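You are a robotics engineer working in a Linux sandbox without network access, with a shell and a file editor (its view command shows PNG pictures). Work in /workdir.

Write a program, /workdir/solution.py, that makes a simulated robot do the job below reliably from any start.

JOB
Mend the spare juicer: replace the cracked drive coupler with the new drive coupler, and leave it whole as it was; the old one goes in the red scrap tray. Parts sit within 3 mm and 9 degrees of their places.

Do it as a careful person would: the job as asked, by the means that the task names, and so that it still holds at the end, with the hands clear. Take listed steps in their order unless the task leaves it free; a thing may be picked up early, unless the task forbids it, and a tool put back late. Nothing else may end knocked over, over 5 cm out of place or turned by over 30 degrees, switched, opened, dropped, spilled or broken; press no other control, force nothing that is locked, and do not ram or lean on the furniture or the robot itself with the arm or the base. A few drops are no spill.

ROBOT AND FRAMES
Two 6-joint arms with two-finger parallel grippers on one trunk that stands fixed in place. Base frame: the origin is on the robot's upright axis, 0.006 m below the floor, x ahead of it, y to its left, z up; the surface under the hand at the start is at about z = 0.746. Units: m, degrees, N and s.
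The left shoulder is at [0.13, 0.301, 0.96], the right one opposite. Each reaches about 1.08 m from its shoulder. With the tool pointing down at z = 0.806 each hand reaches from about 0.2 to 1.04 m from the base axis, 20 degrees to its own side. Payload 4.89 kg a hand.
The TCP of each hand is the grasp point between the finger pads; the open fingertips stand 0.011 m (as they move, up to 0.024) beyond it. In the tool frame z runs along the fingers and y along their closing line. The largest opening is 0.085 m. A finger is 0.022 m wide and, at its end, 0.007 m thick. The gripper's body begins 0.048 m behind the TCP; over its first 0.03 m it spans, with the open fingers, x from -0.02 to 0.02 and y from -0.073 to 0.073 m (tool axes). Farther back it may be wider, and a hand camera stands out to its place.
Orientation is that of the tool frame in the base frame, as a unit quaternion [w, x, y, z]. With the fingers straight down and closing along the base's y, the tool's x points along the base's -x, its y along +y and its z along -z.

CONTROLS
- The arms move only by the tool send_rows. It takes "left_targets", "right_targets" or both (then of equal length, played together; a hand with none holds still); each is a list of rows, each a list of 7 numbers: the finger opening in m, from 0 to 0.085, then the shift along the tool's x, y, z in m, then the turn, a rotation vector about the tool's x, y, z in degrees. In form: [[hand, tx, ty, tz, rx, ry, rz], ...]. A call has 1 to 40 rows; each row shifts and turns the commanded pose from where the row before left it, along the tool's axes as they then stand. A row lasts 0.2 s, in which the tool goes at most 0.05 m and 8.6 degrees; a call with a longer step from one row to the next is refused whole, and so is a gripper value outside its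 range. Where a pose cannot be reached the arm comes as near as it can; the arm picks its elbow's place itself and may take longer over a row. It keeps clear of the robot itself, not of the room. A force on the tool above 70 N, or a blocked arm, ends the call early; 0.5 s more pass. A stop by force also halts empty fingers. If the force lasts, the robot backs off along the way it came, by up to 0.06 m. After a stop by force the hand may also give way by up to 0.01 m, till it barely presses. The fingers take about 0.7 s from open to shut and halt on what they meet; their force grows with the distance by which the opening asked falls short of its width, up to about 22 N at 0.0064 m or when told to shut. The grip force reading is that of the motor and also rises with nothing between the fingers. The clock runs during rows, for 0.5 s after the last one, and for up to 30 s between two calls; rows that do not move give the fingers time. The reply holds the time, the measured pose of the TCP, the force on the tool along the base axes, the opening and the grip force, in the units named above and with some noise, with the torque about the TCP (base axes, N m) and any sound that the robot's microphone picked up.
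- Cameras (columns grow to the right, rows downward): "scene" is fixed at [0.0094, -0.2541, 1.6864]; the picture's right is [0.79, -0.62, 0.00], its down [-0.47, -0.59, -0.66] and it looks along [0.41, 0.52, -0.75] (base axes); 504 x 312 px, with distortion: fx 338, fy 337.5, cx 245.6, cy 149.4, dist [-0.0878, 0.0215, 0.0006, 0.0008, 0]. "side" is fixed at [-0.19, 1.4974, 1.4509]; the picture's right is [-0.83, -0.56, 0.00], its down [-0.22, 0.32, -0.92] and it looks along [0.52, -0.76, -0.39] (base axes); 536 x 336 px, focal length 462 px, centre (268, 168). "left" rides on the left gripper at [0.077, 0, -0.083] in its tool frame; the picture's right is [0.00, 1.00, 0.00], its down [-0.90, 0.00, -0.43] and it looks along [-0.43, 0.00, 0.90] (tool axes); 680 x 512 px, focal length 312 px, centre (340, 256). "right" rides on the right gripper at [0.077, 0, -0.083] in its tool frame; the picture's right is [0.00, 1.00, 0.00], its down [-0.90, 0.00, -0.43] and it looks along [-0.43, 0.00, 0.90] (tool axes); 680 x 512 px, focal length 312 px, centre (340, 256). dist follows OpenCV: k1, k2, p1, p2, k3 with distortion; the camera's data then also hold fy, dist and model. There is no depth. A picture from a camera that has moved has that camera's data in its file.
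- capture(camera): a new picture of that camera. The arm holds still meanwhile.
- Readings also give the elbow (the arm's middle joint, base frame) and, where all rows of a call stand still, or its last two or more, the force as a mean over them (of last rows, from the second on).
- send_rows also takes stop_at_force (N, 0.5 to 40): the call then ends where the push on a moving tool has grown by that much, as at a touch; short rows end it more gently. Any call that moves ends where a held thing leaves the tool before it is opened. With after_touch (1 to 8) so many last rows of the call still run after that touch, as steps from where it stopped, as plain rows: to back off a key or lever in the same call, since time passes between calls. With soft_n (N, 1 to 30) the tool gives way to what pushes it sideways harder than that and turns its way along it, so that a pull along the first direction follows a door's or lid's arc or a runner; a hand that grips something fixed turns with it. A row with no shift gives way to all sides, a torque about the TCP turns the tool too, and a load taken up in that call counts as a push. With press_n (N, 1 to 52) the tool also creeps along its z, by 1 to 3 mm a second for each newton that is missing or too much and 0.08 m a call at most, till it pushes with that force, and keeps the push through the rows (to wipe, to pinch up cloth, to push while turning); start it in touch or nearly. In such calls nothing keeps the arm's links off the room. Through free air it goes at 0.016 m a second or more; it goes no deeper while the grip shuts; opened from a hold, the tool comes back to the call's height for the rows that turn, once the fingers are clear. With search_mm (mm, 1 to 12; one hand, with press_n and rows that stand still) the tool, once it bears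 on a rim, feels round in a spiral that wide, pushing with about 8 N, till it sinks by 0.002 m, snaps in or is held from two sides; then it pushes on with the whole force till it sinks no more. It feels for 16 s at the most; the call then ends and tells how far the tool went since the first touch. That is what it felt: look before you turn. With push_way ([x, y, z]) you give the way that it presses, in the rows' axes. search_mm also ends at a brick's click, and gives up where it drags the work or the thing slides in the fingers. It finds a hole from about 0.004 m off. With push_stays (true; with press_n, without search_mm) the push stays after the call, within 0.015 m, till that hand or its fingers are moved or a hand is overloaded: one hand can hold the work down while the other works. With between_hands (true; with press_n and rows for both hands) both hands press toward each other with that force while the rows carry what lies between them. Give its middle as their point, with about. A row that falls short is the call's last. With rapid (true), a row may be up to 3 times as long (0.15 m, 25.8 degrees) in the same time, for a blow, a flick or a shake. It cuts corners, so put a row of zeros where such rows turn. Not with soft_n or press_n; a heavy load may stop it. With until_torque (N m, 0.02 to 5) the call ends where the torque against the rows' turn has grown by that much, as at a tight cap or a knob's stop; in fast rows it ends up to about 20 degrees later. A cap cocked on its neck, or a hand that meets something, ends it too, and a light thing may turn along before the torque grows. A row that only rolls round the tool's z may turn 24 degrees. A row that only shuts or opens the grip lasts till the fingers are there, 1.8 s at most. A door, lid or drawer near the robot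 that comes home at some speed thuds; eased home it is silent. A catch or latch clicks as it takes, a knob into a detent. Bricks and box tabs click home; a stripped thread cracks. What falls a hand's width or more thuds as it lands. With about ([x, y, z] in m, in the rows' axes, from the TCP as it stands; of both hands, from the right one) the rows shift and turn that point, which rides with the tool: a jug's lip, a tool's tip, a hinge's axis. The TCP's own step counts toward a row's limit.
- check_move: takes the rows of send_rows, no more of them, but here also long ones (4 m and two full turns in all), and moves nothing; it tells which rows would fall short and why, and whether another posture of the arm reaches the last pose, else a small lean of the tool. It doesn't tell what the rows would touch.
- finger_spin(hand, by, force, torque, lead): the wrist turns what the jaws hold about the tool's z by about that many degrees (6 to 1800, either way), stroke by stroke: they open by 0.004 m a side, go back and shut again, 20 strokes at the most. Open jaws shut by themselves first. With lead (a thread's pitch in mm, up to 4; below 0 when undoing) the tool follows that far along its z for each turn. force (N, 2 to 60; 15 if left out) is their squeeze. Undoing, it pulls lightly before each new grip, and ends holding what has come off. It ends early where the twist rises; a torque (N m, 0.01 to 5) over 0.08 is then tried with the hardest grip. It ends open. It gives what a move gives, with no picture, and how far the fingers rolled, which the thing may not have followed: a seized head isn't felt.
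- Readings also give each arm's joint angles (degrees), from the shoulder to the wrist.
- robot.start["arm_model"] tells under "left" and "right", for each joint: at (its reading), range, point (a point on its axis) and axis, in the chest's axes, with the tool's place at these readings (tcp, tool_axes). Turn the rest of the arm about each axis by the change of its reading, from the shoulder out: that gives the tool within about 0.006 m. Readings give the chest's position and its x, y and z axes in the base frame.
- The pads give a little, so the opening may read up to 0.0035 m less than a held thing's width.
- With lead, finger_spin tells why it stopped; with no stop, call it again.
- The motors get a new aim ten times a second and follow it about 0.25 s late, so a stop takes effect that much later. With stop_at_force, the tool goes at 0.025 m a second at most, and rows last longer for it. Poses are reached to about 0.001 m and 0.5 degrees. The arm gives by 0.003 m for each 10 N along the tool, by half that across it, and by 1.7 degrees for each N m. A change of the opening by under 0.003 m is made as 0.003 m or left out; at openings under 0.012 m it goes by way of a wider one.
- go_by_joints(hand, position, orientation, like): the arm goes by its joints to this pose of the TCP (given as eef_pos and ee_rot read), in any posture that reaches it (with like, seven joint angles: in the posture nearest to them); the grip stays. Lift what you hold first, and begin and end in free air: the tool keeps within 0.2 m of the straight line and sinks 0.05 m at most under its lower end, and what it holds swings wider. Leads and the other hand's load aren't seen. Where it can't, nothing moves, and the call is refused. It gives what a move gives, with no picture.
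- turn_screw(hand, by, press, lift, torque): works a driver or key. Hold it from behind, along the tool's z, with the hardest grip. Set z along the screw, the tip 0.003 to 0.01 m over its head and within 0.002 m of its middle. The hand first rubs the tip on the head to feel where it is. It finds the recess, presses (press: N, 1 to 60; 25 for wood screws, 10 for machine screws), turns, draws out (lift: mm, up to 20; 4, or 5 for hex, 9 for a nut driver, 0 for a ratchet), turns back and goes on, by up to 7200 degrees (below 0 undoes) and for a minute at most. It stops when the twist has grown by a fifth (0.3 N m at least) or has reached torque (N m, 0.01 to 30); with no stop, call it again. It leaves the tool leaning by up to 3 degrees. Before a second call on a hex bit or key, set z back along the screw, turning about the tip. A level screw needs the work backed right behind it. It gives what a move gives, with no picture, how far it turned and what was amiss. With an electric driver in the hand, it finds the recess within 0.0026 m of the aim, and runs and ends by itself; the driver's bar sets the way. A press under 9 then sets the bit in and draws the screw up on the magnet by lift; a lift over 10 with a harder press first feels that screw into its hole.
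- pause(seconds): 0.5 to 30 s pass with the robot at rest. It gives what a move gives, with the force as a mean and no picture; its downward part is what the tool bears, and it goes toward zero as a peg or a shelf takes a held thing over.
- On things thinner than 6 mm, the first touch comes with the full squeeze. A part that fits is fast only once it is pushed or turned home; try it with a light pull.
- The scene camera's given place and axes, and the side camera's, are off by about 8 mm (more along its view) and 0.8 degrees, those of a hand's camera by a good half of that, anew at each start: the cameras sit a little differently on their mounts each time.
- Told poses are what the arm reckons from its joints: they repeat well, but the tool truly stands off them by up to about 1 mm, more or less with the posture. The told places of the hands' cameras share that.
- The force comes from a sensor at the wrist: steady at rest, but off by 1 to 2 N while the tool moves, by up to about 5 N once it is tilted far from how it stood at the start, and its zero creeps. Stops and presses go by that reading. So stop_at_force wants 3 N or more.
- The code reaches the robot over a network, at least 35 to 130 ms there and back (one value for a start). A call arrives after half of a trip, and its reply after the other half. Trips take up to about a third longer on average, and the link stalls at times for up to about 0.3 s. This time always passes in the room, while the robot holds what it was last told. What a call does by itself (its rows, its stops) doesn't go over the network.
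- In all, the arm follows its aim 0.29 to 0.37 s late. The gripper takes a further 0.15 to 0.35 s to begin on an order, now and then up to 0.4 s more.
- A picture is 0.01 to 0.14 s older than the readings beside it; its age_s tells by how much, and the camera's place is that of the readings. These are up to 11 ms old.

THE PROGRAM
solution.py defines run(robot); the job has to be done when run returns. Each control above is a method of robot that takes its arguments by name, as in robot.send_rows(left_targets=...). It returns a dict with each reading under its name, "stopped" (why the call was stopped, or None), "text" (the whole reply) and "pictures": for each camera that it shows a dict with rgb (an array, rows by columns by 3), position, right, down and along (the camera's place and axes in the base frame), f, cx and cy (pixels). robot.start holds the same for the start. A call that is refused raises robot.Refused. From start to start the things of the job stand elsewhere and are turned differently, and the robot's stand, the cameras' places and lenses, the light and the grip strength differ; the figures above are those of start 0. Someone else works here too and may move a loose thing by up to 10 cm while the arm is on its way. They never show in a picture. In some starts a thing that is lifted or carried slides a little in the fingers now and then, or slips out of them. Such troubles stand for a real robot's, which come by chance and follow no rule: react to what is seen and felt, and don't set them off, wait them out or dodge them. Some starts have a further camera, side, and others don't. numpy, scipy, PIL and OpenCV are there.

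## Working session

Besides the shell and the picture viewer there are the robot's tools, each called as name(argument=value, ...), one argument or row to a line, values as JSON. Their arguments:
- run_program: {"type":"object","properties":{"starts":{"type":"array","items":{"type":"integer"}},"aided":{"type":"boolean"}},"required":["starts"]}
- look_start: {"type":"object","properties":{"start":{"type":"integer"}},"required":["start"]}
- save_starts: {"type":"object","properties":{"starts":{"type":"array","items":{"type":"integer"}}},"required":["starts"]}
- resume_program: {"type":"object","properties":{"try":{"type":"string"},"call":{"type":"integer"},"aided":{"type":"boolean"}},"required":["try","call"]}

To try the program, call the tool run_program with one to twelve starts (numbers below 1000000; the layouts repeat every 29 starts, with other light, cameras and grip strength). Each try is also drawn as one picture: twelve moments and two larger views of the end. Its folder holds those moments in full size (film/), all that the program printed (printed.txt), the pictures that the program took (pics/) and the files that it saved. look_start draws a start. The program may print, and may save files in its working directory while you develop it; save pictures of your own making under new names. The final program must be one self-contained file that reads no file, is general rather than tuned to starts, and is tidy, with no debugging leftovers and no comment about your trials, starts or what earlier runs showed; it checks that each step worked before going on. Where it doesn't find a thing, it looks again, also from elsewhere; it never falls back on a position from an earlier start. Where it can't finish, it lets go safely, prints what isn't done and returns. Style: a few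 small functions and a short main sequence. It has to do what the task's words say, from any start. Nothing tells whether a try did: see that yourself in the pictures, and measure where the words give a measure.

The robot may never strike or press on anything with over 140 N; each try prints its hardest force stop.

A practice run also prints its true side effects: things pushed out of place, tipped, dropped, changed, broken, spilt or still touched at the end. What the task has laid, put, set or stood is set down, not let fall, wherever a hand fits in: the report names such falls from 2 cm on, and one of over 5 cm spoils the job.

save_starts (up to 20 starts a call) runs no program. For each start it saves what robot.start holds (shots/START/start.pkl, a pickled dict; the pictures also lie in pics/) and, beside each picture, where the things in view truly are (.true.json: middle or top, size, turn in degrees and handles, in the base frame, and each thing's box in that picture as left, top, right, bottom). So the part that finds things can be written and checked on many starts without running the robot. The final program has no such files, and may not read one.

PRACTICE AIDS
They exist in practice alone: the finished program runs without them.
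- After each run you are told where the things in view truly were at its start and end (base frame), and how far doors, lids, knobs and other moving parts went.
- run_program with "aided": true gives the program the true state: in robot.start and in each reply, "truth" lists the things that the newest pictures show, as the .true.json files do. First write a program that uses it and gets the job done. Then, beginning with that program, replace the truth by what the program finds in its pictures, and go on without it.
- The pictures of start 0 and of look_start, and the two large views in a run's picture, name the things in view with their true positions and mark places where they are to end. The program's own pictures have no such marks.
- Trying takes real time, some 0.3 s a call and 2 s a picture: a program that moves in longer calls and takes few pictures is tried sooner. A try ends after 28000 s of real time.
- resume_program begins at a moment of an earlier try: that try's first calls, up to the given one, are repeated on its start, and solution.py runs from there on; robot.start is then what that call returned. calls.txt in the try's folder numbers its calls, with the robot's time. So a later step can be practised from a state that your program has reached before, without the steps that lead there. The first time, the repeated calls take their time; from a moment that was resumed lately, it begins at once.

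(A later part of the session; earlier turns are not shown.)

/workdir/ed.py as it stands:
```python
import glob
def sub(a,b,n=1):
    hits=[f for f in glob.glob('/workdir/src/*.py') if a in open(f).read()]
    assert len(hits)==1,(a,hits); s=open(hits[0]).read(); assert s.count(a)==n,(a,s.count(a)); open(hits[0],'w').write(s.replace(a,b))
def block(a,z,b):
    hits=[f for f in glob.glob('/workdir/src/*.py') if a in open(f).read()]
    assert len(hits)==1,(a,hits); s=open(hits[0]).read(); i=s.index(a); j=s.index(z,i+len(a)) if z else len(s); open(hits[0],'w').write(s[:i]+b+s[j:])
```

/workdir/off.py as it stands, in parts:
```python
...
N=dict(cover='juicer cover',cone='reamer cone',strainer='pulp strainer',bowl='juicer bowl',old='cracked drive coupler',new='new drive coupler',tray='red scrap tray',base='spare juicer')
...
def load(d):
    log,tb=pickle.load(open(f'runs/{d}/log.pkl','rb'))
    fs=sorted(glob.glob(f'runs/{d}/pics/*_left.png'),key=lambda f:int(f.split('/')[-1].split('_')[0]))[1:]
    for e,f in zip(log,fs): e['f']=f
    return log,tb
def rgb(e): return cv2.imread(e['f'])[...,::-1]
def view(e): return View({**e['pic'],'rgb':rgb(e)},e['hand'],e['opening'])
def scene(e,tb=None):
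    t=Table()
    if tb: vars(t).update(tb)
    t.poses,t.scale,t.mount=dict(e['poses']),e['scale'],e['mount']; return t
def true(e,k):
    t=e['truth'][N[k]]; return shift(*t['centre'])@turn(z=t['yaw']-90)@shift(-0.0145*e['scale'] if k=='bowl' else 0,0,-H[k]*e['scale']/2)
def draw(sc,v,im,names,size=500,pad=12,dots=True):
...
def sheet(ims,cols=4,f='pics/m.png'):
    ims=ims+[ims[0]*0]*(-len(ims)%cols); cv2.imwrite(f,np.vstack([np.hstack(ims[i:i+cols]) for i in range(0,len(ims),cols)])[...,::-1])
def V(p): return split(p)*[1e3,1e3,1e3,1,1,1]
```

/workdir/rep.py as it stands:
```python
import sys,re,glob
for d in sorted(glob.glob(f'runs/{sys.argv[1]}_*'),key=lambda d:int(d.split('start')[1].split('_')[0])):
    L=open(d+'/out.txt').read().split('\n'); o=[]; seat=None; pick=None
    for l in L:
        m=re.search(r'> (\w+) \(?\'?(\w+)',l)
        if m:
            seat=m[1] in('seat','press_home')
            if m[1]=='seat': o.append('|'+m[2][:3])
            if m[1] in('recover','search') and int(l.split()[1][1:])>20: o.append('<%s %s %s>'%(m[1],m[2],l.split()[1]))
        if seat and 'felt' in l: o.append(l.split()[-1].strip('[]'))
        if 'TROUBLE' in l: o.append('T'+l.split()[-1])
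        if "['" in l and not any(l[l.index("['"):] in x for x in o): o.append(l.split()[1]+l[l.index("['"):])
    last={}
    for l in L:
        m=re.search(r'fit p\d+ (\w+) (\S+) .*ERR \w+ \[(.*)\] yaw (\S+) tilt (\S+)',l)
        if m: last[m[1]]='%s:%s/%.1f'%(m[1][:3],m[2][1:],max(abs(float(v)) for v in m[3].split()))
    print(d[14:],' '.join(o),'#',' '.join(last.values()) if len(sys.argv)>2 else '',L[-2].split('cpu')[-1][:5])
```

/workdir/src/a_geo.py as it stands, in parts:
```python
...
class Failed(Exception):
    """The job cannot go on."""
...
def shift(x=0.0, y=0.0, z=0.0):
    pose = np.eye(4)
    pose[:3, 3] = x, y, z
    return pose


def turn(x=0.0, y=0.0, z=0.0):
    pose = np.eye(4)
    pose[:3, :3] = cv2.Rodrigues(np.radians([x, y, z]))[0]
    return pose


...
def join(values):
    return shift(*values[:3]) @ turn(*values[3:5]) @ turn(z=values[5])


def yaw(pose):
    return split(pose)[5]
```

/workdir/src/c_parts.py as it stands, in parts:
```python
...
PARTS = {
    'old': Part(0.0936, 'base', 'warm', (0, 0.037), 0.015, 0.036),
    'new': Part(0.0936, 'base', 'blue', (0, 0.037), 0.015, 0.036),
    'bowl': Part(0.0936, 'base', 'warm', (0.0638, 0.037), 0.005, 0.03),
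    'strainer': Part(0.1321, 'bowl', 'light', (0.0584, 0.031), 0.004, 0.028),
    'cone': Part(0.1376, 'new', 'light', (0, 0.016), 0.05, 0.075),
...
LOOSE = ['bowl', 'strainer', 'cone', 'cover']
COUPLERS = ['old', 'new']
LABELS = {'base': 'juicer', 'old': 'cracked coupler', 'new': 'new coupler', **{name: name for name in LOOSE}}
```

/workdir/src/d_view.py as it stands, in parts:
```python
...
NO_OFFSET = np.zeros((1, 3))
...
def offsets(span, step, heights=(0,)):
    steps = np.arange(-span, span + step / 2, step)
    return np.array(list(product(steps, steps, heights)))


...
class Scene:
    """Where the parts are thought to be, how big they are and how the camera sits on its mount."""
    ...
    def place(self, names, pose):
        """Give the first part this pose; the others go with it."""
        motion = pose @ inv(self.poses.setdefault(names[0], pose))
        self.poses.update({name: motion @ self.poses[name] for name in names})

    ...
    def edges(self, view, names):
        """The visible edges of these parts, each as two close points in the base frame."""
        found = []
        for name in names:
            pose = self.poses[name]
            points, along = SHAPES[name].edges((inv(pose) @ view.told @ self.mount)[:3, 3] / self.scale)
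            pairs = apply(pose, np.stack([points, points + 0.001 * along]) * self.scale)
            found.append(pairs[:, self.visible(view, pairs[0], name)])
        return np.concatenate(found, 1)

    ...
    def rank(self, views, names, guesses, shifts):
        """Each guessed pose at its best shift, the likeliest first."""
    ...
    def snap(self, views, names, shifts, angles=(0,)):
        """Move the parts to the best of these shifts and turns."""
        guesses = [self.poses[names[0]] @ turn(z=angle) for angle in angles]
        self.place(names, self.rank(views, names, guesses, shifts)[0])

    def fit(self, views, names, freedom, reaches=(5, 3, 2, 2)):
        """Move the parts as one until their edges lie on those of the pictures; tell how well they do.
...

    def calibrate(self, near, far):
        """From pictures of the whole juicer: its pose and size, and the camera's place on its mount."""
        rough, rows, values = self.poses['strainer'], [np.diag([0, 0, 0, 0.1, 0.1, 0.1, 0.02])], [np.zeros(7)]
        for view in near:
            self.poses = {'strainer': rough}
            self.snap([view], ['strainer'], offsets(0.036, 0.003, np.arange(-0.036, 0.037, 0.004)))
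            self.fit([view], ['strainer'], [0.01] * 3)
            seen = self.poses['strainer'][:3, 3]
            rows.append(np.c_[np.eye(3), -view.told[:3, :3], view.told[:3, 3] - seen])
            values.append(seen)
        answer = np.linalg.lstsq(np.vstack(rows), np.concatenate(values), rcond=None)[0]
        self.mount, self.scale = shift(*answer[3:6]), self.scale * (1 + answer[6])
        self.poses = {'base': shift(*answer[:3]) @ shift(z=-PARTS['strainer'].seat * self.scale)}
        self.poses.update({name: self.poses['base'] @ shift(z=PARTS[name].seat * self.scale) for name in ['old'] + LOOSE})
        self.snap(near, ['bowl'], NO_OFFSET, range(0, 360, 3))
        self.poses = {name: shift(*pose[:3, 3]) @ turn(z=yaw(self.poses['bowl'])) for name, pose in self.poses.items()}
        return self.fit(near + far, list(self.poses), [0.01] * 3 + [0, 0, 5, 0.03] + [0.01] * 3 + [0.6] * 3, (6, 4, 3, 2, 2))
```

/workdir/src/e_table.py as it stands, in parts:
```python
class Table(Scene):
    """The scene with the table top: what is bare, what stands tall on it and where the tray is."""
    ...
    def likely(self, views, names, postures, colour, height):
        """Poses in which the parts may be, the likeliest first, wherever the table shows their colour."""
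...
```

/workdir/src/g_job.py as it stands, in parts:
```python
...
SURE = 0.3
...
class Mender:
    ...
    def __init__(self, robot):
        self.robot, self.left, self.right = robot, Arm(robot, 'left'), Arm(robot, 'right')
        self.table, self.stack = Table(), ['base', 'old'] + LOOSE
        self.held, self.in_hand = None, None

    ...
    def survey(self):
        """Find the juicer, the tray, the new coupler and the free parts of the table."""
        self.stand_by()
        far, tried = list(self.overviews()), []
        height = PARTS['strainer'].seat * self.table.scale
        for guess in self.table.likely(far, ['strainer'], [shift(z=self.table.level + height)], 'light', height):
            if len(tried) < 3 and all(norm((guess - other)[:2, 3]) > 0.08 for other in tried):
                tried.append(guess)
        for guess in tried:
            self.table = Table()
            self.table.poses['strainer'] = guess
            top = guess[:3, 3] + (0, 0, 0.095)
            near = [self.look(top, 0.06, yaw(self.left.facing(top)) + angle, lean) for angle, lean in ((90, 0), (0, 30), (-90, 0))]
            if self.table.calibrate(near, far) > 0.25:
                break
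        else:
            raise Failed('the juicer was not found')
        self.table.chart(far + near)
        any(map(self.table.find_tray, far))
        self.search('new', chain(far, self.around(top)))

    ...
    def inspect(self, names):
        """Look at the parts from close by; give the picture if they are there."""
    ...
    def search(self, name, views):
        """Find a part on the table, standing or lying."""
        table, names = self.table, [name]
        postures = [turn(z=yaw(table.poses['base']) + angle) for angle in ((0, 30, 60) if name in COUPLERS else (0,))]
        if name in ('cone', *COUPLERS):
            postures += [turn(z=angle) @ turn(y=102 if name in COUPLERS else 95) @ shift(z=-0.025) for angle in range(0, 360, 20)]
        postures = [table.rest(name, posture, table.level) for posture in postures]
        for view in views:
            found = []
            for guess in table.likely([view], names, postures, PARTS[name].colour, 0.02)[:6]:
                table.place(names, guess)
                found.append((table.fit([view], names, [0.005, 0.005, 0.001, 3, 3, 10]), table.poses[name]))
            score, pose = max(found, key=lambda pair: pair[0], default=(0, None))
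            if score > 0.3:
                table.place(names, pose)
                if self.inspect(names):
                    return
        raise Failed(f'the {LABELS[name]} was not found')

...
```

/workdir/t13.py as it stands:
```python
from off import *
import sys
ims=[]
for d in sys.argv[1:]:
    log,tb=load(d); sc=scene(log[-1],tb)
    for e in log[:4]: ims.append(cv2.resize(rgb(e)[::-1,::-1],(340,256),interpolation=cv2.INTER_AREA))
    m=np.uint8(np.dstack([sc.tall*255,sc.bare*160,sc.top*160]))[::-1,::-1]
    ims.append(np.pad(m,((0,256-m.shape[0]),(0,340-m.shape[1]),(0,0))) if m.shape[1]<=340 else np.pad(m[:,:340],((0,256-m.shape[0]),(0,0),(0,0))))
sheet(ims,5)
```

run_program(
  starts=[0,10,16,21,8,17],
  aided=true,
)

```text
start 0: the program ran to its end; ended at 480 s after 200 calls; force stops 0; side effects: none; picture: runs/013_start0/film.png
truly, at the start (base frame, m): spare juicer middle [0.472, 0.342, 0.804], turned -49.0 degrees; new drive coupler middle [0.322, 0.452, 0.778], turned 20.0 degrees; juicer bowl middle [0.461, 0.332, 0.867], turned -49.0 degrees; pulp strainer middle [0.472, 0.342, 0.895], turned -49.0 degrees; reamer cone middle [0.472, 0.342, 0.911], turned -49.0 degrees; juicer cover middle [0.472, 0.342, 0.933], turned -49.0 degrees; scrap tray top [0.404, -0.042, 0.751], turned -79.0 degrees; red scrap tray middle [0.404, -0.042, 0.762], turned -79.0 degrees; spare juicer leaflet middle [0.684, 0.702, 0.89], turned -90.0 degrees
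truly, at the end (base frame, m): spare juicer middle [0.472, 0.342, 0.804], turned -49.0 degrees; new drive coupler middle [0.472, 0.342, 0.872], turned 42.0 degrees; juicer bowl middle [0.461, 0.333, 0.867], turned -48.0 degrees; pulp strainer middle [0.472, 0.343, 0.895], turned -47.0 degrees; reamer cone middle [0.472, 0.342, 0.911], turned -48.0 degrees; juicer cover middle [0.473, 0.343, 0.933], turned -51.0 degrees; scrap tray top [0.404, -0.042, 0.751], turned -79.0 degrees
cone: stopped in row 7 (left hand): the held thing left the tool; the commanded pose is now the measured one; trying again
The juicer is mended.

start 10: the program ran to its end; ended at 436 s after 192 calls; force stops 0; side effects: none; picture: runs/013_start10/film.png
truly, at the start (base frame, m): spare juicer middle [0.874, 0.195, 0.802], turned -64.0 degrees; new drive coupler middle [0.715, 0.318, 0.775], turned 49.0 degrees; juicer bowl middle [0.86, 0.188, 0.87], turned -64.0 degrees; pulp strainer middle [0.874, 0.195, 0.9], turned -64.0 degrees; reamer cone middle [0.874, 0.195, 0.917], turned -64.0 degrees; juicer cover middle [0.874, 0.195, 0.94], turned -64.0 degrees; scrap tray top [0.808, -0.201, 0.745], turned -80.0 degrees; red scrap tray middle [0.808, -0.201, 0.757], turned -80.0 degrees
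truly, at the end (base frame, m): spare juicer middle [0.874, 0.195, 0.802], turned -64.0 degrees; new drive coupler middle [0.875, 0.194, 0.875], turned 27.0 degrees; juicer bowl middle [0.861, 0.188, 0.87], turned -63.0 degrees; pulp strainer middle [0.875, 0.195, 0.9], turned -63.0 degrees; reamer cone middle [0.875, 0.194, 0.917], turned -63.0 degrees; juicer cover middle [0.876, 0.195, 0.94], turned -63.0 degrees; cracked drive coupler middle [0.807, -0.204, 0.779], turned -69.0 degrees; scrap tray top [0.808, -0.201, 0.745], turned -80.0 degrees; spare juicer leaflet middle [1.131, 0.443, 0.867], turned -68.0 degrees
The juicer is mended.

start 16: the program ran to its end; ended at 469 s after 200 calls; force stops 0; side effects: none; picture: runs/013_start16/film.png
truly, at the start (base frame, m): spare juicer middle [0.724, 0.07, 0.796], turned -146.0 degrees; new drive coupler middle [1.057, 0.328, 0.769], turned -5.0 degrees; juicer bowl middle [0.715, 0.083, 0.864], turned -146.0 degrees; pulp strainer middle [0.724, 0.07, 0.894], turned -146.0 degrees; reamer cone middle [0.724, 0.07, 0.91], turned -146.0 degrees; juicer cover middle [0.724, 0.07, 0.933], turned -146.0 degrees; scrap tray top [0.471, -0.071, 0.739], turned -134.0 degrees; red scrap tray middle [0.471, -0.071, 0.751], turned -134.0 degrees; juice glass middle [0.695, -0.43, 0.784], turned -134.0 degrees
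truly, at the end (base frame, m): spare juicer middle [0.723, 0.07, 0.796], turned -145.0 degrees; new drive coupler middle [0.723, 0.07, 0.869], turned 34.0 degrees; juicer bowl middle [0.714, 0.082, 0.864], turned -146.0 degrees; pulp strainer middle [0.724, 0.069, 0.894], turned -147.0 degrees; reamer cone middle [0.724, 0.07, 0.91], turned -146.0 degrees; juicer cover middle [0.724, 0.07, 0.933], turned -146.0 degrees; cracked drive coupler middle [0.47, -0.076, 0.773], turned -146.0 degrees; scrap tray top [0.471, -0.071, 0.739], turned -134.0 degrees
The juicer is mended.

start 21: the program ran to its end; ended at 424 s after 186 calls; force stops 0; side effects: none; picture: runs/013_start21/film.png
truly, at the start (base frame, m): spare juicer middle [0.615, 0.228, 0.796], turned -80.0 degrees; new drive coupler middle [0.453, 0.16, 0.77], turned 73.0 degrees; juicer bowl middle [0.6, 0.225, 0.863], turned -80.0 degrees; pulp strainer middle [0.615, 0.228, 0.892], turned -80.0 degrees; reamer cone middle [0.615, 0.228, 0.909], turned -80.0 degrees; juicer cover middle [0.615, 0.228, 0.932], turned -80.0 degrees; scrap tray top [0.379, -0.234, 0.741], turned -99.0 degrees; red scrap tray middle [0.379, -0.234, 0.752], turned -99.0 degrees
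truly, at the end (base frame, m): spare juicer middle [0.615, 0.228, 0.796], turned -80.0 degrees; new drive coupler middle [0.616, 0.228, 0.868], turned 102.0 degrees; juicer bowl middle [0.601, 0.226, 0.863], turned -79.0 degrees; pulp strainer middle [0.617, 0.228, 0.892], turned -79.0 degrees; reamer cone middle [0.615, 0.228, 0.909], turned -77.0 degrees; juicer cover middle [0.617, 0.228, 0.932], turned -79.0 degrees; cracked drive coupler middle [0.378, -0.236, 0.774], turned -78.0 degrees; scrap tray top [0.379, -0.235, 0.741], turned -99.0 degrees; spare juicer leaflet middle [0.909, 0.398, 0.873], turned -91.0 degrees
The juicer is mended.

start 8: the program ran to its end; ended at 111 s after 40 calls; force stops 0; side effects: none; picture: runs/013_start8/film.png
truly, at the start (base frame, m): spare juicer middle [0.397, 0.191, 0.802], turned -93.0 degrees; new drive coupler middle [0.443, 0.318, 0.776], turned -134.0 degrees; juicer bowl middle [0.382, 0.191, 0.867], turned -93.0 degrees; pulp strainer middle [0.397, 0.191, 0.896], turned -93.0 degrees; reamer cone middle [0.397, 0.191, 0.912], turned -93.0 degrees; juicer cover middle [0.397, 0.191, 0.934], turned -93.0 degrees; scrap tray top [0.313, -0.127, 0.748], turned -96.0 degrees; spare juicer leaflet middle [0.742, 0.381, 0.879], turned -85.0 degrees; red scrap tray middle [0.313, -0.127, 0.759], turned -96.0 degrees
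truly, at the end (base frame, m): spare juicer middle [0.397, 0.191, 0.802], turned -93.0 degrees; new drive coupler middle [0.443, 0.318, 0.776], turned -134.0 degrees; juicer bowl middle [0.382, 0.191, 0.867], turned -93.0 degrees; pulp strainer middle [0.397, 0.191, 0.896], turned -93.0 degrees; reamer cone middle [0.397, 0.191, 0.912], turned -93.0 degrees; juicer cover middle [0.397, 0.191, 0.934], turned -93.0 degrees; scrap tray top [0.313, -0.127, 0.748], turned -96.0 degrees; spare juicer leaflet middle [0.742, 0.381, 0.879], turned -85.0 degrees
Stopped: the new coupler was not found. cover not taken off; cone not taken off; strainer not taken off; bowl not taken off; cracked coupler not scrapped; new coupler not fitted; bowl not fitted; strainer not fitted; cone not fitted; cover not fitted

start 17: the program ran to its end; ended at 214 s after 78 calls; force stops 0; side effects: sj cover is still touched; picture: runs/013_start17/film.png
truly, at the start (base frame, m): spare juicer middle [0.824, 0.077, 0.797], turned -154.0 degrees; new drive coupler middle [0.92, 0.319, 0.772], turned -42.0 degrees; juicer bowl middle [0.817, 0.09, 0.86], turned -154.0 degrees; pulp strainer middle [0.824, 0.077, 0.887], turned -154.0 degrees; reamer cone middle [0.824, 0.077, 0.903], turned -154.0 degrees; juicer cover middle [0.824, 0.077, 0.924], turned -154.0 degrees; scrap tray top [0.489, -0.06, 0.744], turned -134.0 degrees; juice glass middle [0.711, -0.421, 0.794], turned -134.0 degrees; red scrap tray middle [0.489, -0.06, 0.755], turned -134.0 degrees
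truly, at the end (base frame, m): spare juicer middle [0.887, 0.195, 0.805], turned 148.0 degrees; new drive coupler middle [0.918, 0.326, 0.772], turned -41.0 degrees; juicer bowl middle [0.906, 0.261, 0.796], turned 157.0 degrees; pulp strainer middle [0.93, 0.284, 0.806], turned 162.0 degrees; reamer cone middle [0.989, 0.358, 0.762], turned 25.0 degrees; juicer cover middle [0.936, 0.448, 0.964], turned -148.0 degrees; cracked drive coupler middle [0.918, 0.256, 0.802], turned 153.0 degrees; scrap tray top [0.489, -0.06, 0.744], turned -134.0 degrees; spare juicer leaflet middle [1.189, 0.196, 0.871], turned -116.0 degrees
cover: it did not come down on a free spot; trying again
cover: it did not come down on a free spot; trying again
cover: it did not come down on a free spot; trying again
cover: it did not come down on a free spot; trying again
cover: it did not come down on a free spot; trying again
cover: it did not come down on a free spot; trying again
cover: it did not come down on a free spot; trying again
Stopped: the cover could not be put in its place. cover not taken off; cone not taken off; strainer not taken off; bowl not taken off; cracked coupler not scrapped; new coupler not fitted; bowl not fitted; strainer not fitted; cone not fitted; cover not fitted
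```

```bash
cd /workdir && python3 rep.py 013 v; sed -n 14,62p runs/013_start17/out.txt | cut -c1-170
```

```text
0 <recover cone c37> |new 4.8 -1.3 |bow 5.3 |str 5.5 |con 5.6 <search cover c179> |cov 5.5 <recover None c196> # str:.80/1.2 new:.77/0.9 cov:.53/1.1 con:.43/0.6 bow:.76/1.0 old:.67/0.9 bas:.65/0.6  40.7
8 <recover None c36> # str:.41/14.7 new:.28/60.9  22.3
10 |new 8.9 -1.2 |bow 5.3 |str 5.2 |con 6.3 |cov 6.1 <recover None c188> # str:.77/0.6 new:.77/1.2 cov:.48/0.6 con:.47/0.8 bow:.75/0.6 old:.69/1.0 bas:.60/1.1  31.0
16 |new 4.8 -1.0 |bow 5.5 |str 5.5 |con 5.4 |cov 6.2 <recover None c196> # str:.80/1.7 new:.76/1.3 cov:.55/2.0 con:.51/2.9 bow:.76/1.3 old:.67/1.1 bas:.71/1.9  36.5
17 <recover cover c31> <recover cover c37> <recover cover c43> <recover cover c49> <recover cover c55> <recover cover c61> <recover cover c67> <recover cover c70> # str:.57/17.5 new:.48/22.8 cov:.52/2.2  26.3
21 |new 21.9 -0.9 |bow 5.9 |str 5.4 |con  |cov 6.2 <recover None c182> # str:.78/0.9 new:.76/0.9 cov:.50/1.2 con:.48/1.4 bow:.74/0.4 old:.63/1.0 bas:.69/1.0  38.2
 38 c15    tray True [485.    2.5] [0.489, -0.06, 0.755]
 38 c15 > search ('new',)
 38 c15    fit p6 new 0.65 [864.4 330.9 784.4  -0.2   1.7 139.8] ERR new [-54.9  11.9  38.1] yaw 1.8 tilt 1.7/0
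 38 c15    fit p6 new 0.65 [864.4 330.9 784.4  -0.2   1.7 139.8] ERR new [-54.9  11.9  38.1] yaw 1.8 tilt 1.7/0
 38 c15    fit p6 new 0.65 [864.4 330.9 784.4  -0.2   1.7 139.8] ERR new [-54.9  11.9  38.1] yaw 1.8 tilt 1.7/0
 38 c15    fit p6 new 0.65 [864.4 330.9 784.4  -0.2   1.7 139.8] ERR new [-54.9  11.9  38.1] yaw 1.8 tilt 1.7/0
 38 c15    fit p6 new 0.64 [864.4 330.8 784.4   0.    1.7 135.3] ERR new [-54.9  11.8  38.1] yaw -2.7 tilt 1.7/0
 38 c15    fit p6 new 0.64 [864.4 330.8 784.4   0.    1.7 135.3] ERR new [-54.9  11.8  38.1] yaw -2.7 tilt 1.7/0
 54 c16       l 16 [866.7 330.5 878.9  -0.2   0.1 139.5] F [ 0.  -0.4 -0.3] o 85.1 0.0  
 54 c17    fit p7 new 0.18 [884.8 322.9 784.4  -0.2   1.7 149.8] ERR new [-34.4   4.   38.1] yaw 11.8 tilt 1.7/0
 54 c17    fit p7 new 0.20 [886.  322.6 782.9  -1.7  -2.  149.4] ERR new [-34.9   4.3  36.6] yaw 11.4 tilt 2.6/0
 54 c17    fit p7 new 0.65 [894.7 279.7 784.5  -1.2   0.7 128.2] ERR new [-25.  -38.7  38.2] yaw -9.8 tilt 1.4/0
 54 c17    fit p7 new 0.69 [895.5 281.7 784.3  -0.4   0.7 136.5] ERR new [-24.2 -37.1  38.1] yaw -1.5 tilt 0.8/0
 54 c17    fit p7 new 0.64 [ 894.6  279.6  784.5   -1.5    0.8 -145. ] ERR new [-25.1 -38.8  38.2] yaw -13.0 tilt 1.7/0
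 54 c17    fit p7 new 0.63 [893.4 278.7 784.7  -2.    1.8 128.1] ERR new [-25.8 -39.4  38.4] yaw -9.9 tilt 2.7/0
 54 c17    fit p7 new 0.46 [885.6 272.4 802.3 -67.2  78.2  38.9] ERR new [-15.4 -30.3  24.4] yaw -9.1 tilt 103.1/0
 54 c17    fit p7 new 0.65 [892.8 279.  784.7  -2.1   2.3 136.5] ERR new [-26.2 -39.   38.4] yaw -1.5 tilt 3.1/0
 57 c18       l 6 [895.5 281.5 877.9   0.1  -0.4 136.7] F [-0.3 -0.4  0.1] o 85.1 0.1  
 57 c19    fit p8 new 0.17 [900.8 301.9 784.3  -0.4   0.7 162.9] ERR new [-18.9 -16.9  38. ] yaw 24.9 tilt 0.8/0
 57 c19    fit p8 new 0.18 [900.4 302.4 782.5   0.5   1.3 161.9] ERR new [-19.  -16.9  36.2] yaw 23.9 tilt 1.4/0
 57 c19    fit p8 new 0.66 [907.1 328.9 784.4  -0.2   1.9 140.1] ERR new [-12.    9.9  38.1] yaw 2.1 tilt 2.0/0
 57 c19    fit p8 new 0.66 [907.1 328.9 784.4  -0.2   1.9 140.1] ERR new [-12.    9.9  38.1] yaw 2.1 tilt 2.0/0
 57 c19    fit p8 new 0.67 [907.2 328.9 784.4   0.2   1.8 136.7] ERR new [-12.    9.8  38.1] yaw -1.3 tilt 1.8/0
 57 c19    fit p8 new 0.67 [907.2 328.9 784.4   0.2   1.8 136.7] ERR new [-12.    9.8  38.1] yaw -1.3 tilt 1.8/0
 57 c19    fit p8 new 0.65 [907.4 329.  784.4  -1.    1.5 147.6] ERR new [-11.9  10.4  38.1] yaw 9.6 tilt 1.8/0
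 57 c19    fit p8 new 0.65 [907.4 329.  784.4  -1.    1.5 147.6] ERR new [-11.9  10.4  38.1] yaw 9.6 tilt 1.8/0
 60 c20       l 6 [908.5 329.3 879.1   0.2   0.2 136.6] F [-0.3 -0.5  0.1] o 85.1 0.1  
 60 c21    fit p9 new 0.30 [912.1 324.5 783.7   0.2   1.8 137. ] ERR new [-7.1  5.4 37.5] yaw -1.0 tilt 1.8/0
 60 c21    fit p9 new 0.48 [915.2 322.5 769.3   5.5   5.7 134.7] ERR new [-2.3  1.  22.8] yaw -3.3 tilt 7.9/0
 60 c21 > locate ('cover',)
 64 c22       l 14 [ 823.9   76.8 1007.8   -0.2   -0.   116.8] F [ 0.  -0.3 -0.3] o 85.1 0.1  
 64 c23    fit p10 base+old+bowl+strainer+cone+cover 0.28 [823.7  76.9 784.1  -0.    0.  116.5] ERR base [-0.3 -0.1 33.4] yaw 0.5 tilt 0.0/0
 64 c23 > pick ('cover',)
 68 c24       l 5 [ 823.9   76.5 1021.    -0.2   -0.   116.8] F [-0.1 -0.4 -0.3] o 50.4 0.0  
 72 c25       l 15 [823.9  76.6 970.7   0.1  -0.1 116.4] F [ 0.2 -0.2  0.4] o 50.4 0.0  
 72 c25    felt left [ 0.2 -0.3  0. ]
 73 c26       l 1 [823.9  76.5 970.2   0.1  -0.1 116.4] F [ 0.2 -0.2  0.1] o 23.7 79.1  
 76 c27       l 9 [ 823.6   76.5 1024.3    0.1   -0.1  116.4] F [ 0.  -0.3 -0.7] o 23.7 79.0  
 76 c28    fit p11 cover 0.24 [823.5  76.9 958.1   1.4   0.1 116.5] ERR cover [ 0.6 -0.8  8.9] yaw 0.5 tilt 1.4/0
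 76 c28    hold [  0.4   0.1 -64.1   0.1   0.1   0.1]
 76 c28 > park cover
 80 c29       l 12 [790.7 270.4 918.6   0.1  -0.1 116.4] F [ 0.  -0.6  0.2] o 23.7 78.6  
 80 c30    fit p12 cover 0.49 [790.4 271.5 842.2   1.    0.4 116.5] ERR cover [ 0.6 -0.  -1.9] yaw 0.5 tilt 1.0/0
 80 c30    hold [  1.   -0.1 -76.4   0.   -1.    0.1]
 86 c31       l 23 [791.1 270.5 836.3   0.1  -0.1 116.4] F [-0.1 -0.5 -0.1] o 23.7 78.8  
 86 c31    felt left [0.9 0.9 0.1]
 86 c31 > recover cover
 88 c32       l 8 [791.1 270.5 836.4   0.1  -0.1 116.4] F [-0.2 -0.3  0.2] o 23.7 79.6  
 90 c33       l 8 [790.6 270.7 896.3   0.1  -0.1 116.4] F [ 0.3 -0.4 -0.5] o 23.7 78.5  
```

```bash
cd /workdir && sed -n 12,50p runs/013_start8/out.txt | cut -c1-150; python3 t13.py 013_start8 013_start17
```

```text
 42 c15    fit p6 base+old+bowl+strainer+cone+cover 0.33 [399.8 189.6 829.1  -0.    0.  177.4] ERR base [ 2.8 -1.4 64.1] yaw 0.4 tilt 0.0/0
 42 c15 calib 0.647 [ 3.5 -0.2 55.8 -0.1 -0.2 -0.3]
 42 c15    tray False None [0.313, -0.127, 0.759]
 42 c15    tray True [348.9 -93.6] [0.313, -0.127, 0.759]
 42 c15 > search ('new',)
 42 c15    fit p6 new 0.48 [ 443.8  340.4  829.7    4.1    3.  -139.3] ERR new [ 1.9 20.9 74.2] yaw -5.3 tilt 5.1/0
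 42 c15    fit p6 new 0.48 [ 444.6  341.3  829.7    3.8    3.3 -124.3] ERR new [ 2.8 21.9 74.1] yaw 9.7 tilt 5.0/0
 42 c15    fit p6 new 0.31 [411.2 271.3 843.5  32.7  97.3 -31.2] ERR new [-12.8 -53.1  63. ] yaw 12.8 tilt 102.6/0
 42 c15    fit p6 new 0.47 [444.3 341.  829.6   2.6   4.  151.7] ERR new [ 2.7 22.1 74.1] yaw 15.7 tilt 4.8/0
 42 c15    fit p6 new 0.21 [ 451.   274.5  842.7   34.5  -95.  -160.6] ERR new [-10.9 -50.4  62.8] yaw -26.6 tilt 101.1/0
 42 c15    fit p6 new 0.48 [ 443.8  340.4  829.7    4.3    2.9 -139.5] ERR new [ 1.9 20.9 74.1] yaw -5.5 tilt 5.2/0
 60 c16       l 28 [ 443.7  339.6  914.2    0.1    0.  -139.3] F [-0.1 -0.1  0.6] o 85.1 0.1  
 60 c17    fit p7 new 0.19 [ 433.7  324.1  829.4    4.1    3.  -140. ] ERR new [-8.2  4.6 73.9] yaw -6.0 tilt 5.1/0
 60 c17    fit p7 new 0.22 [ 434.5  324.   827.1    2.2    2.2 -135.3] ERR new [-7.8  5.2 71.6] yaw -1.3 tilt 3.1/0
 65 c18       l 16 [ 404.4  187.8 1089.1    0.1   -0.   146.2] F [0.3 0.4 0.7] o 85.1 0.1  
 70 c20       l 18 [ 404.1  187.9 1129.9   -0.3   -0.  -114. ] F [0.4 0.3 0.2] o 85.1 0.1  
 70 c21    fit p9 new 0.12 [ 435.1  290.9  843.5    0.4 -102.8 -169.6] ERR new [-27.9 -27.1  62.9] yaw -35.6 tilt 102.8/0
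 70 c21    fit p9 new 0.08 [417.7 290.  841.9  98.4 -13.8 -95.2] ERR new [-28.1 -48.   62.5] yaw 38.8 tilt 99.4/0
 70 c21    fit p9 new 0.10 [442.8 290.9 843.2 -88.1  51.6  59.7] ERR new [10.  -9.8 62.9] yaw 13.7 tilt 102.1/0
 70 c21    fit p9 new 0.13 [ 440.4  303.7  829.1    1.3    2.9 -125. ] ERR new [ -1.5 -14.7  73.6] yaw 9.0 tilt 3.1/0
 70 c21    fit p9 new 0.06 [ 422.7  285.9  843.5   87.9  -52.9 -123.7] ERR new [-30.7 -49.3  63. ] yaw 10.3 tilt 102.5/0
 70 c21    fit p9 new 0.10 [ 432.2  300.5  842.7   32.5  -95.7 -159.5] ERR new [-29.9 -23.9  62.7] yaw -25.5 tilt 101.0/0
 77 c22       l 31 [ 404.4  187.7 1129.8    0.     0.3   46. ] F [0.1 0.2 0.1] o 85.1 0.0  
 83 c24       l 24 [ 420.6  400.5 1210.4    0.1   -0.   179.8] F [ 0.1 -0.1  0.6] o 85.1 0.0  
 83 c25    fit p11 new 0.48 [ 444.8  341.   829.6    2.7    4.4 -121.7] ERR new [ 3.3 22.  74.1] yaw 12.3 tilt 5.2/0
 83 c25    fit p11 new 0.50 [ 444.2  340.4  829.7    4.     3.1 -139.5] ERR new [ 2.3 20.9 74.1] yaw -5.5 tilt 5.1/0
 83 c25    fit p11 new 0.31 [413.  271.4 843.3  34.5  96.3 -30.6] ERR new [-11.1 -53.3  62.9] yaw 13.4 tilt 102.3/0
 83 c25    fit p11 new 0.47 [444.7 341.  829.6   2.6   4.6 151.1] ERR new [ 3.3 22.  74.1] yaw 15.1 tilt 5.3/0
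 83 c25    fit p11 new 0.23 [441.3 267.  844.3 -94.6  44.1  63.7] ERR new [  6.7 -33.   63.2] yaw 17.7 tilt 104.4/0
 83 c25    fit p11 new 0.21 [ 451.1  274.4  843.    34.6  -95.7 -162.3] ERR new [-10.8 -50.5  62.9] yaw -28.3 tilt 101.8/0
 87 c26       l 13 [ 446.1  338.5  913.9    0.1   -0.3 -139.8] F [-0.1  0.3  0.5] o 85.1 0.0  
 87 c27    fit p12 new 0.18 [ 435.6  322.2  829.1    4.     3.1 -153.9] ERR new [-6.3  2.8 73.6] yaw -19.9 tilt 5.1/0
 87 c27    fit p12 new 0.33 [ 438.6  322.8  818.6   -0.3    1.6 -149. ] ERR new [-3.8  4.9 63.2] yaw -15.0 tilt 1.6/0
 90 c28       l 6 [ 438.7  323.6  903.1   -0.1    0.2 -148.4] F [0.3 0.1 0.3] o 85.1 0.1  
 90 c29    fit p13 new 0.26 [ 430.9  316.8  818.1   -0.3    1.6 -133.9] ERR new [-11.5  -1.1  62.6] yaw 0.1 tilt 1.6/0
 90 c29    fit p13 new 0.28 [ 431.8  316.8  816.4   -1.     0.8 -133.9] ERR new [-10.9  -0.9  60.9] yaw 0.1 tilt 1.3/0
 94 c30       l 18 [ 418.7   -0.1 1209.4    0.     0.1  179.5] F [0.  0.3 0.6] o 85.1 0.0  
 98 c32       l 12 [ 659.6    0.7 1211.1   -0.   -10.1  179.9] F [ 0.8 -0.3  0.8] o 85.1 0.0  
102 c34       l 17 [ 748.   400.2 1209.9   -0.1  -10.  -179.7] F [ 0.3 -0.2  0.8] o 85.1 0.1  
```

View /workdir/pics/m.png

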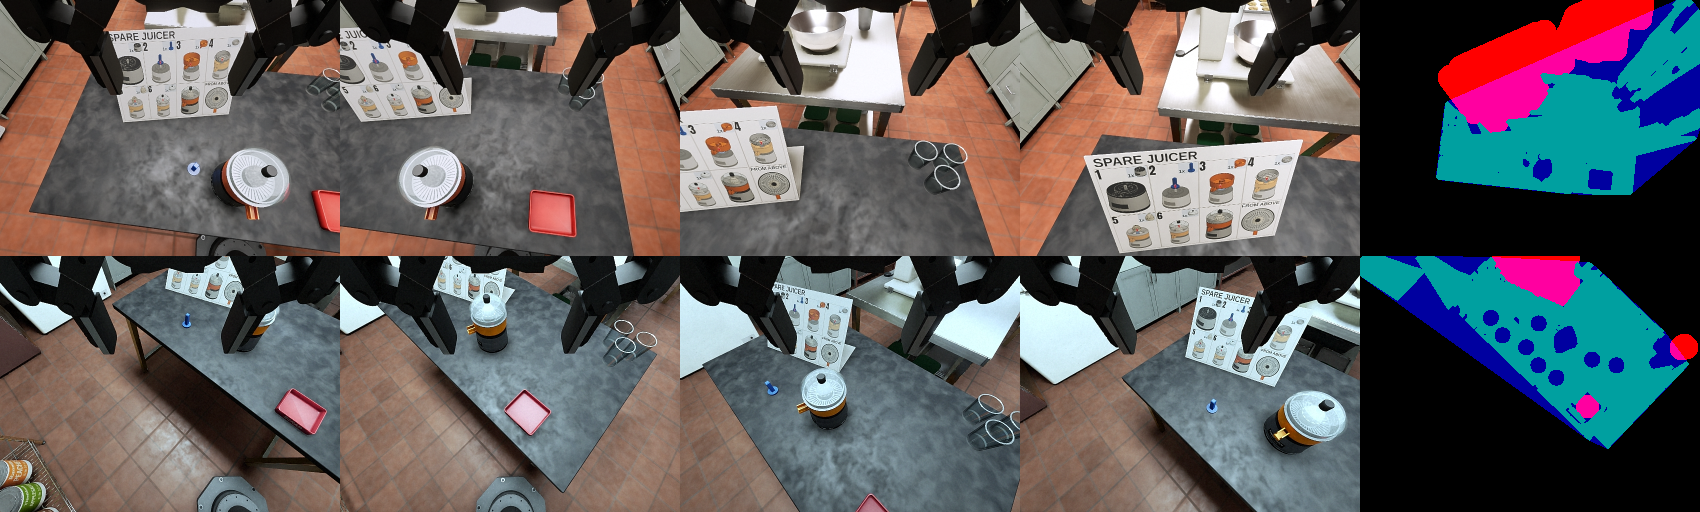

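```bash
cd /workdir && for s in 0 10 16 21 8 17; do grep -B4 calib runs/013_start$s/out.txt | cut -c1-150; done; cat > t14.py <<'E'
from off import *
ims=[]
for d in ('013_start8','013_start17'):
    log,tb=load(d)
    for e in log[4:7]:
        sc=scene(e); v=view(e); print(V(sc.poses['strainer']),V(true(e,'strainer'))); sc.poses['strainer']=true(e,'strainer'); ims.append(draw(sc,v,rgb(e),['strainer'],420,60))
sheet(ims,3)
E
python3 t14.py
```

```text
 41 c15    fit p6 strainer 0.66 [478.8 339.7 870.5  -0.    0.    0. ] ERR strainer [ 6.8 -2.3 -7.2] yaw -41.0 tilt 0.0/0
 41 c15    fit p6 strainer 0.57 [472.  334.7 870.9  -0.    0.    0. ] ERR strainer [ 0.  -7.3 -6.7] yaw -41.0 tilt 0.0/0
 41 c15    fit p6 strainer 0.62 [464.8 344.6 870.1  -0.    0.    0. ] ERR strainer [-7.2  2.6 -7.5] yaw -41.0 tilt 0.0/0
 41 c15    fit p6 base+old+bowl+strainer+cone+cover 0.61 [ 471.7  342.   747.5   -0.     0.  -138.8] ERR base [-0.3 -0.   0.6] yaw 0.2 tilt 0.0/0
 41 c15 calib 1.001 [ 7.   2.   2.1 -0.3  0.1 -0.2]
 38 c16    fit p6 strainer 0.50 [875.6 191.6 901.5  -0.    0.    0. ] ERR strainer [ 1.6 -3.4 18.8] yaw -26.0 tilt 0.0/0
 38 c16    fit p6 strainer 0.47 [864.3 193.2 897.6  -0.    0.    0. ] ERR strainer [-9.7 -1.8 14.9] yaw -26.0 tilt 0.0/0
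 38 c16    fit p6 strainer 0.46 [869.6 197.8 900.8  -0.    0.    0. ] ERR strainer [-4.4  2.8 18.1] yaw -26.0 tilt 0.0/0
 38 c16    fit p6 base+old+bowl+strainer+cone+cover 0.54 [ 874.4  194.3  742.2   -0.     0.  -153.9] ERR base [ 0.4 -0.7  1.1] yaw 0.1 tilt 0.0/0
 38 c16 calib 1.068 [ 4.  -4.5 11.5  0.2 -0.1  0.1]
 37 c15    fit p6 strainer 0.58 [722.4  71.8 877.8  -0.    0.    0. ] ERR strainer [-1.6  1.8  1.1] yaw -34.0 tilt 0.0/0
 37 c15    fit p6 strainer 0.55 [724.2  70.4 878.3  -0.    0.    0. ] ERR strainer [0.2 0.4 1.6] yaw -34.0 tilt 0.0/0
 37 c15    fit p6 strainer 0.59 [722.9  68.2 878.3  -0.    0.    0. ] ERR strainer [-1.1 -1.8  1.6] yaw -34.0 tilt 0.0/0
 37 c15    fit p6 base+old+bowl+strainer+cone+cover 0.57 [722.8  70.  734.7  -0.    0.  124. ] ERR base [-1.2 -0.  -0.6] yaw 0.0 tilt 0.0/0
 37 c15 calib 1.062 [-1.2 -3.1 -3.5 -0.3 -0.   0.4]
 41 c16    fit p6 strainer 0.59 [619.8 224.4 873.   -0.    0.    0. ] ERR strainer [ 4.8 -3.6 -1.7] yaw -10.0 tilt 0.0/0
 41 c16    fit p6 strainer 0.56 [613.3 222.5 873.   -0.    0.    0. ] ERR strainer [-1.7 -5.5 -1.7] yaw -10.0 tilt 0.0/0
 41 c16    fit p6 strainer 0.60 [611.  231.7 873.4  -0.    0.    0. ] ERR strainer [-4.   3.7 -1.3] yaw -10.0 tilt 0.0/0
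 41 c16    fit p6 base+old+bowl+strainer+cone+cover 0.58 [ 615.4  227.9  737.1   -0.     0.  -169.4] ERR base [ 0.4 -0.1  1. ] yaw 0.6 tilt 0.0/0
 41 c16 calib 1.049 [ 6.4  1.9 -3.2 -0.2 -0.2  0.2]
 42 c15    fit p6 strainer 0.58 [404.4 194.8 869.7  -0.    0.    0. ] ERR strainer [ 7.4  3.8 -9. ] yaw 3.0 tilt 0.0/0
 42 c15    fit p6 strainer 0.53 [403.4 181.5 874.7  -0.    0.    0. ] ERR strainer [ 6.4 -9.5 -4. ] yaw 3.0 tilt 0.0/0
 42 c15    fit p6 strainer 0.41 [389.2 188.1 893.3  -0.    0.    0. ] ERR strainer [-7.8 -2.9 14.7] yaw 3.0 tilt 0.0/0
 42 c15    fit p6 base+old+bowl+strainer+cone+cover 0.33 [399.8 189.6 829.1  -0.    0.  177.4] ERR base [ 2.8 -1.4 64.1] yaw 0.4 tilt 0.0/0
 42 c15 calib 0.647 [ 3.5 -0.2 55.8 -0.1 -0.2 -0.3]
 38 c15    fit p6 strainer 0.42 [827.1  84.9 868.6  -0.    0.    0. ] ERR strainer [ 3.1  7.9 -1.1] yaw -26.0 tilt 0.0/0
 38 c15    fit p6 strainer 0.52 [837.3  70.2 859.   -0.    0.    0. ] ERR strainer [ 13.3  -6.8 -10.7] yaw -26.0 tilt 0.0/0
 38 c15    fit p6 strainer 0.57 [819.4  68.9 852.2  -0.    0.    0. ] ERR strainer [ -4.6  -8.1 -17.5] yaw -26.0 tilt 0.0/0
 38 c15    fit p6 base+old+bowl+strainer+cone+cover 0.30 [824.1  76.7 784.1  -0.    0.  116.7] ERR base [ 0.1 -0.3 33.4] yaw 0.7 tilt 0.0/0
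 38 c15 calib 0.811 [-0.7 -0.5 22.7 -0.1  0.4  0.2]
[404.   188.   883.38  -0.     0.     0.  ] [397.   191.   878.68  -0.     0.   177.  ]
[404.   188.   883.38  -0.     0.     0.  ] [397.   191.   878.68  -0.     0.   177.  ]
[404.   188.   883.38  -0.     0.     0.  ] [397.   191.   878.68  -0.     0.   177.  ]
[824.    76.   883.38  -0.     0.     0.  ] [824.    77.   869.68  -0.     0.   116.  ]
[824.    76.   883.38  -0.     0.     0.  ] [824.    77.   869.68  -0.     0.   116.  ]
[824.    76.   883.38  -0.     0.     0.  ] [824.    77.   869.68  -0.     0.   116.  ]
```

View /workdir/pics/m.png

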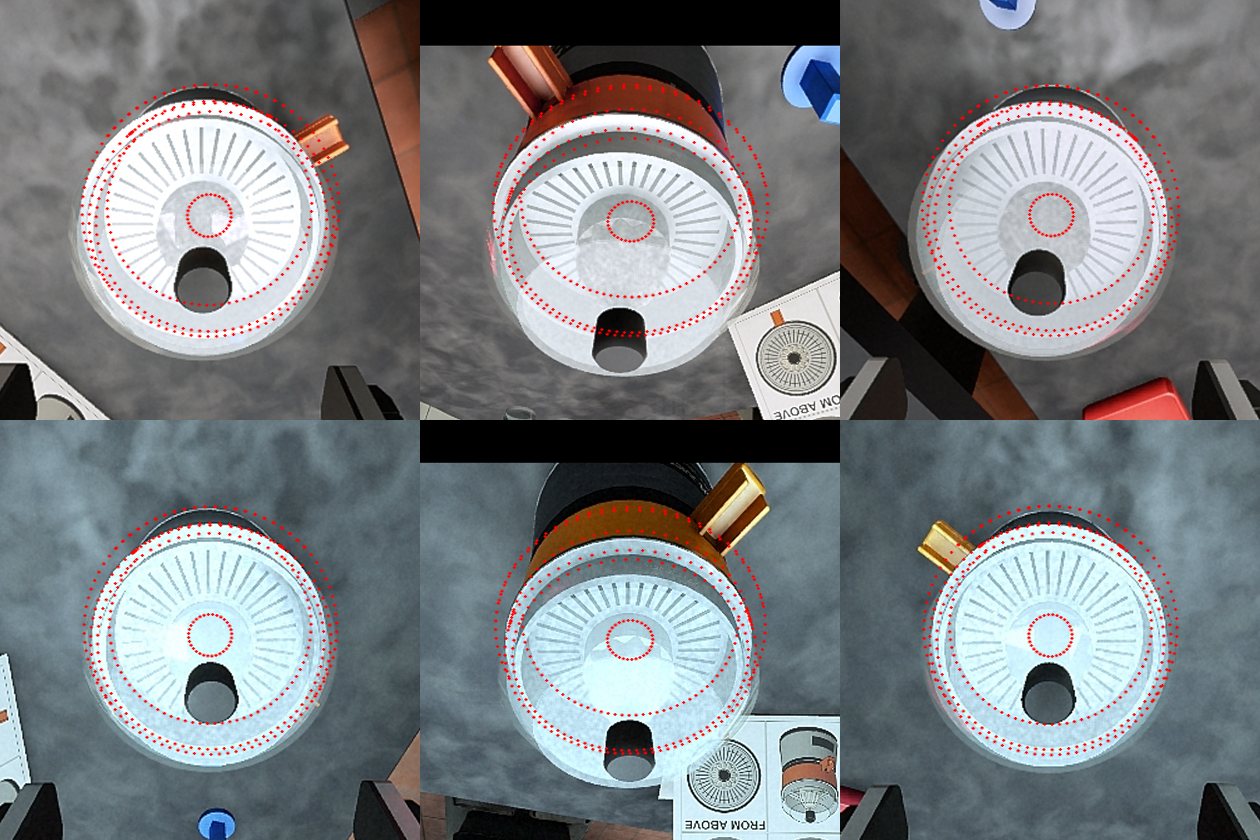

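```bash
cd /workdir && cat > e2.py <<'E'
from ed import *
block("    def calibrate(self","\n\n\n" if 0 else None,'''    def calibrate(self, near, far):
        """From pictures of the whole juicer: its pose and size, and the camera's place on its mount."""
        rough, names = self.poses['strainer'], ['strainer', 'cover', 'bowl']
        rows, values = [np.diag([0, 0, 0, 0.2, 0.2, 0.2, 0.04])], [np.zeros(7)]
        self.assemble(rough)
        for view in near:
            guesses = [shift(z=z) @ rough for z in np.arange(-0.04, 0.041, 0.004)]
            self.choose([view], names, self.rank([view], names, guesses, offsets(0.036, 0.002))[:5], [0.01] * 3)
            seen = self.poses['strainer'][:3, 3]
            rows.append(np.c_[np.eye(3), -view.told[:3, :3], view.told[:3, 3] - seen])
            values.append(seen)
        answer = np.linalg.lstsq(np.vstack(rows), np.concatenate(values), rcond=None)[0]
        self.mount, self.scale = shift(*answer[3:6]), self.scale * (1 + answer[6])
        self.assemble(shift(*answer[:3]))
        self.snap(near, ['bowl'], NO_OFFSET, range(0, 360, 3))
        self.assemble(shift(*answer[:3]) @ turn(z=yaw(self.poses['bowl'])))
        freedom = [0.01] * 3 + [0, 0, 5, 0.03] + [0.01] * 3 + [0.6] * 3
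        return self.fit(near + far, WHOLE, freedom, (6, 4, 3, 2, 2)) > 0.42 and 0.88 < self.scale < 1.2

    def assemble(self, strainer):
        """The whole juicer round a strainer in this pose."""
        base = strainer @ shift(z=-PARTS['strainer'].seat * self.scale)
        self.poses = {'base': base, **{name: base @ shift(z=PARTS[name].seat * self.scale) for name in WHOLE[1:]}}


''')
sub("    def calibrate(self",'''    def choose(self, views, names, guesses, freedom):
        """Fit the parts from each of these poses and keep the best; tell how good that is."""
        found = [(0, self.poses.get(names[0], shift()))]
        for guess in guesses:
            self.place(names, guess)
            found.append((self.fit(views, names, freedom), self.poses[names[0]]))
        score, pose = max(found, key=lambda pair: pair[0])
        self.place(names, pose)
        return score

    def calibrate(self''')
block("            found = []\n            for guess in table.likely","        raise Failed(f'the {LABELS[name]} was not found')","""            guesses = table.likely([view], names, postures, PARTS[name].colour, 0.02)[:6]
            if table.choose([view], names, guesses, [0.005, 0.005, 0.001, 1, 1, 10]) > SURE and self.inspect(names):
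                return
""")
sub("COUPLERS = ['old', 'new']\n","WHOLE = ['base', 'old'] + LOOSE\nCOUPLERS = ['old', 'new']\n")
sub("Table(), ['base', 'old'] + LOOSE","Table(), list(WHOLE)")
sub("self.table.calibrate(near, far) > 0.25","self.table.calibrate(near, far)")
E
python3 e2.py; cat > t15.py <<'E'
from off import *
import sys
from multiprocessing import Pool
def job(d):
    log,tb=load(d); vs=[view(e) for e in log[:7]]; sc=scene(log[4]); t=time.process_time(); out=[]
    f=Scene.fit
    def g(s,*a):
        r=f(s,*a); out.append('%.2f/%.0f'%(r,1e3*s.poses['strainer'][2,3])); return r
    sc.fit=g.__get__(sc)
    ok=sc.calibrate(vs[4:],vs[:4]); e=log[6]; s=e['truth'][N['base']]['size'][2]/.1142; e['scale']=s
    return '%s %s %s s %.3f/%.3f %s %s %.0fs'%(d[4:],ok,' '.join(out if 'v' in sys.argv else out[-1:]),sc.scale,s,V(sc.poses['base'])-V(true(e,'base')),V(sc.mount),time.process_time()-t)
if __name__=='__main__':
  for r in Pool(6).map(job,[f[5:] for a in sys.argv[1:] for f in glob.glob(f'runs/{a}*')]): print(r)
E
nproc; OMP_NUM_THREADS=1 python3 t15.py 013 v
```

```text
2
start16 True 0.53/878 0.53/878 0.53/878 0.52/878 0.52/878 0.57/879 0.57/879 0.57/879 0.57/879 0.39/874 0.52/878 0.52/878 0.52/878 0.52/878 0.49/880 0.57/875 s 1.062/1.060 [-1.22 -0.02 -0.75  0.    0.    0.04] [-1.22 -3.08 -3.52 -0.27 -0.02  0.41] 21s
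start10 True 0.52/902 0.52/902 0.52/902 0.52/902 0.28/892 0.50/898 0.50/898 0.25/893 0.50/898 0.23/889 0.45/901 0.45/901 0.45/901 0.45/901 0.30/898 0.54/883 s 1.068/1.068 [ 0.4  -0.72  1.17  0.    0.    0.05] [ 3.98 -4.5  11.47  0.18 -0.07  0.15] 21s
start21 True 0.55/874 0.55/874 0.55/874 0.55/874 0.36/868 0.57/873 0.57/873 0.57/873 0.37/868 0.57/873 0.52/874 0.52/874 0.52/874 0.35/868 0.35/868 0.58/876 s 1.049/1.051 [ 0.37 -0.06  1.14  0.    0.    0.61] [ 6.41  1.91 -3.19 -0.23 -0.24  0.17] 21s
start8 True 0.53/870 0.53/870 0.53/870 0.53/870 0.39/867 0.58/875 0.58/875 0.58/875 0.56/874 0.39/870 0.48/870 0.48/870 0.48/870 0.48/870 0.48/870 0.59/879 s 1.024/1.025 [ 0.04 -0.41  0.24  0.    0.    0.22] [ 6.22 -5.51 -7.26 -0.44 -0.53 -0.28] 21s
start0 True 0.57/871 0.57/871 0.57/871 0.57/871 0.57/871 0.63/871 0.63/871 0.63/871 0.39/865 0.29/843 0.57/871 0.57/871 0.57/871 0.57/871 0.38/865 0.61/880 s 1.001/0.998 [-0.32 -0.04  0.44  0.    0.    0.17] [ 7.    2.    2.09 -0.28  0.07 -0.22] 21s
start17 True 0.48/853 0.48/853 0.48/853 0.48/853 0.33/863 0.55/860 0.55/860 0.55/859 0.55/860 0.34/852 0.49/853 0.49/853 0.49/853 0.49/853 0.35/846 0.56/872 s 0.990/0.989 [-0.13 -0.07  0.88  0.    0.    0.42] [-0.4  -2.27 -8.02 -0.12  0.18  0.43] 21s
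```

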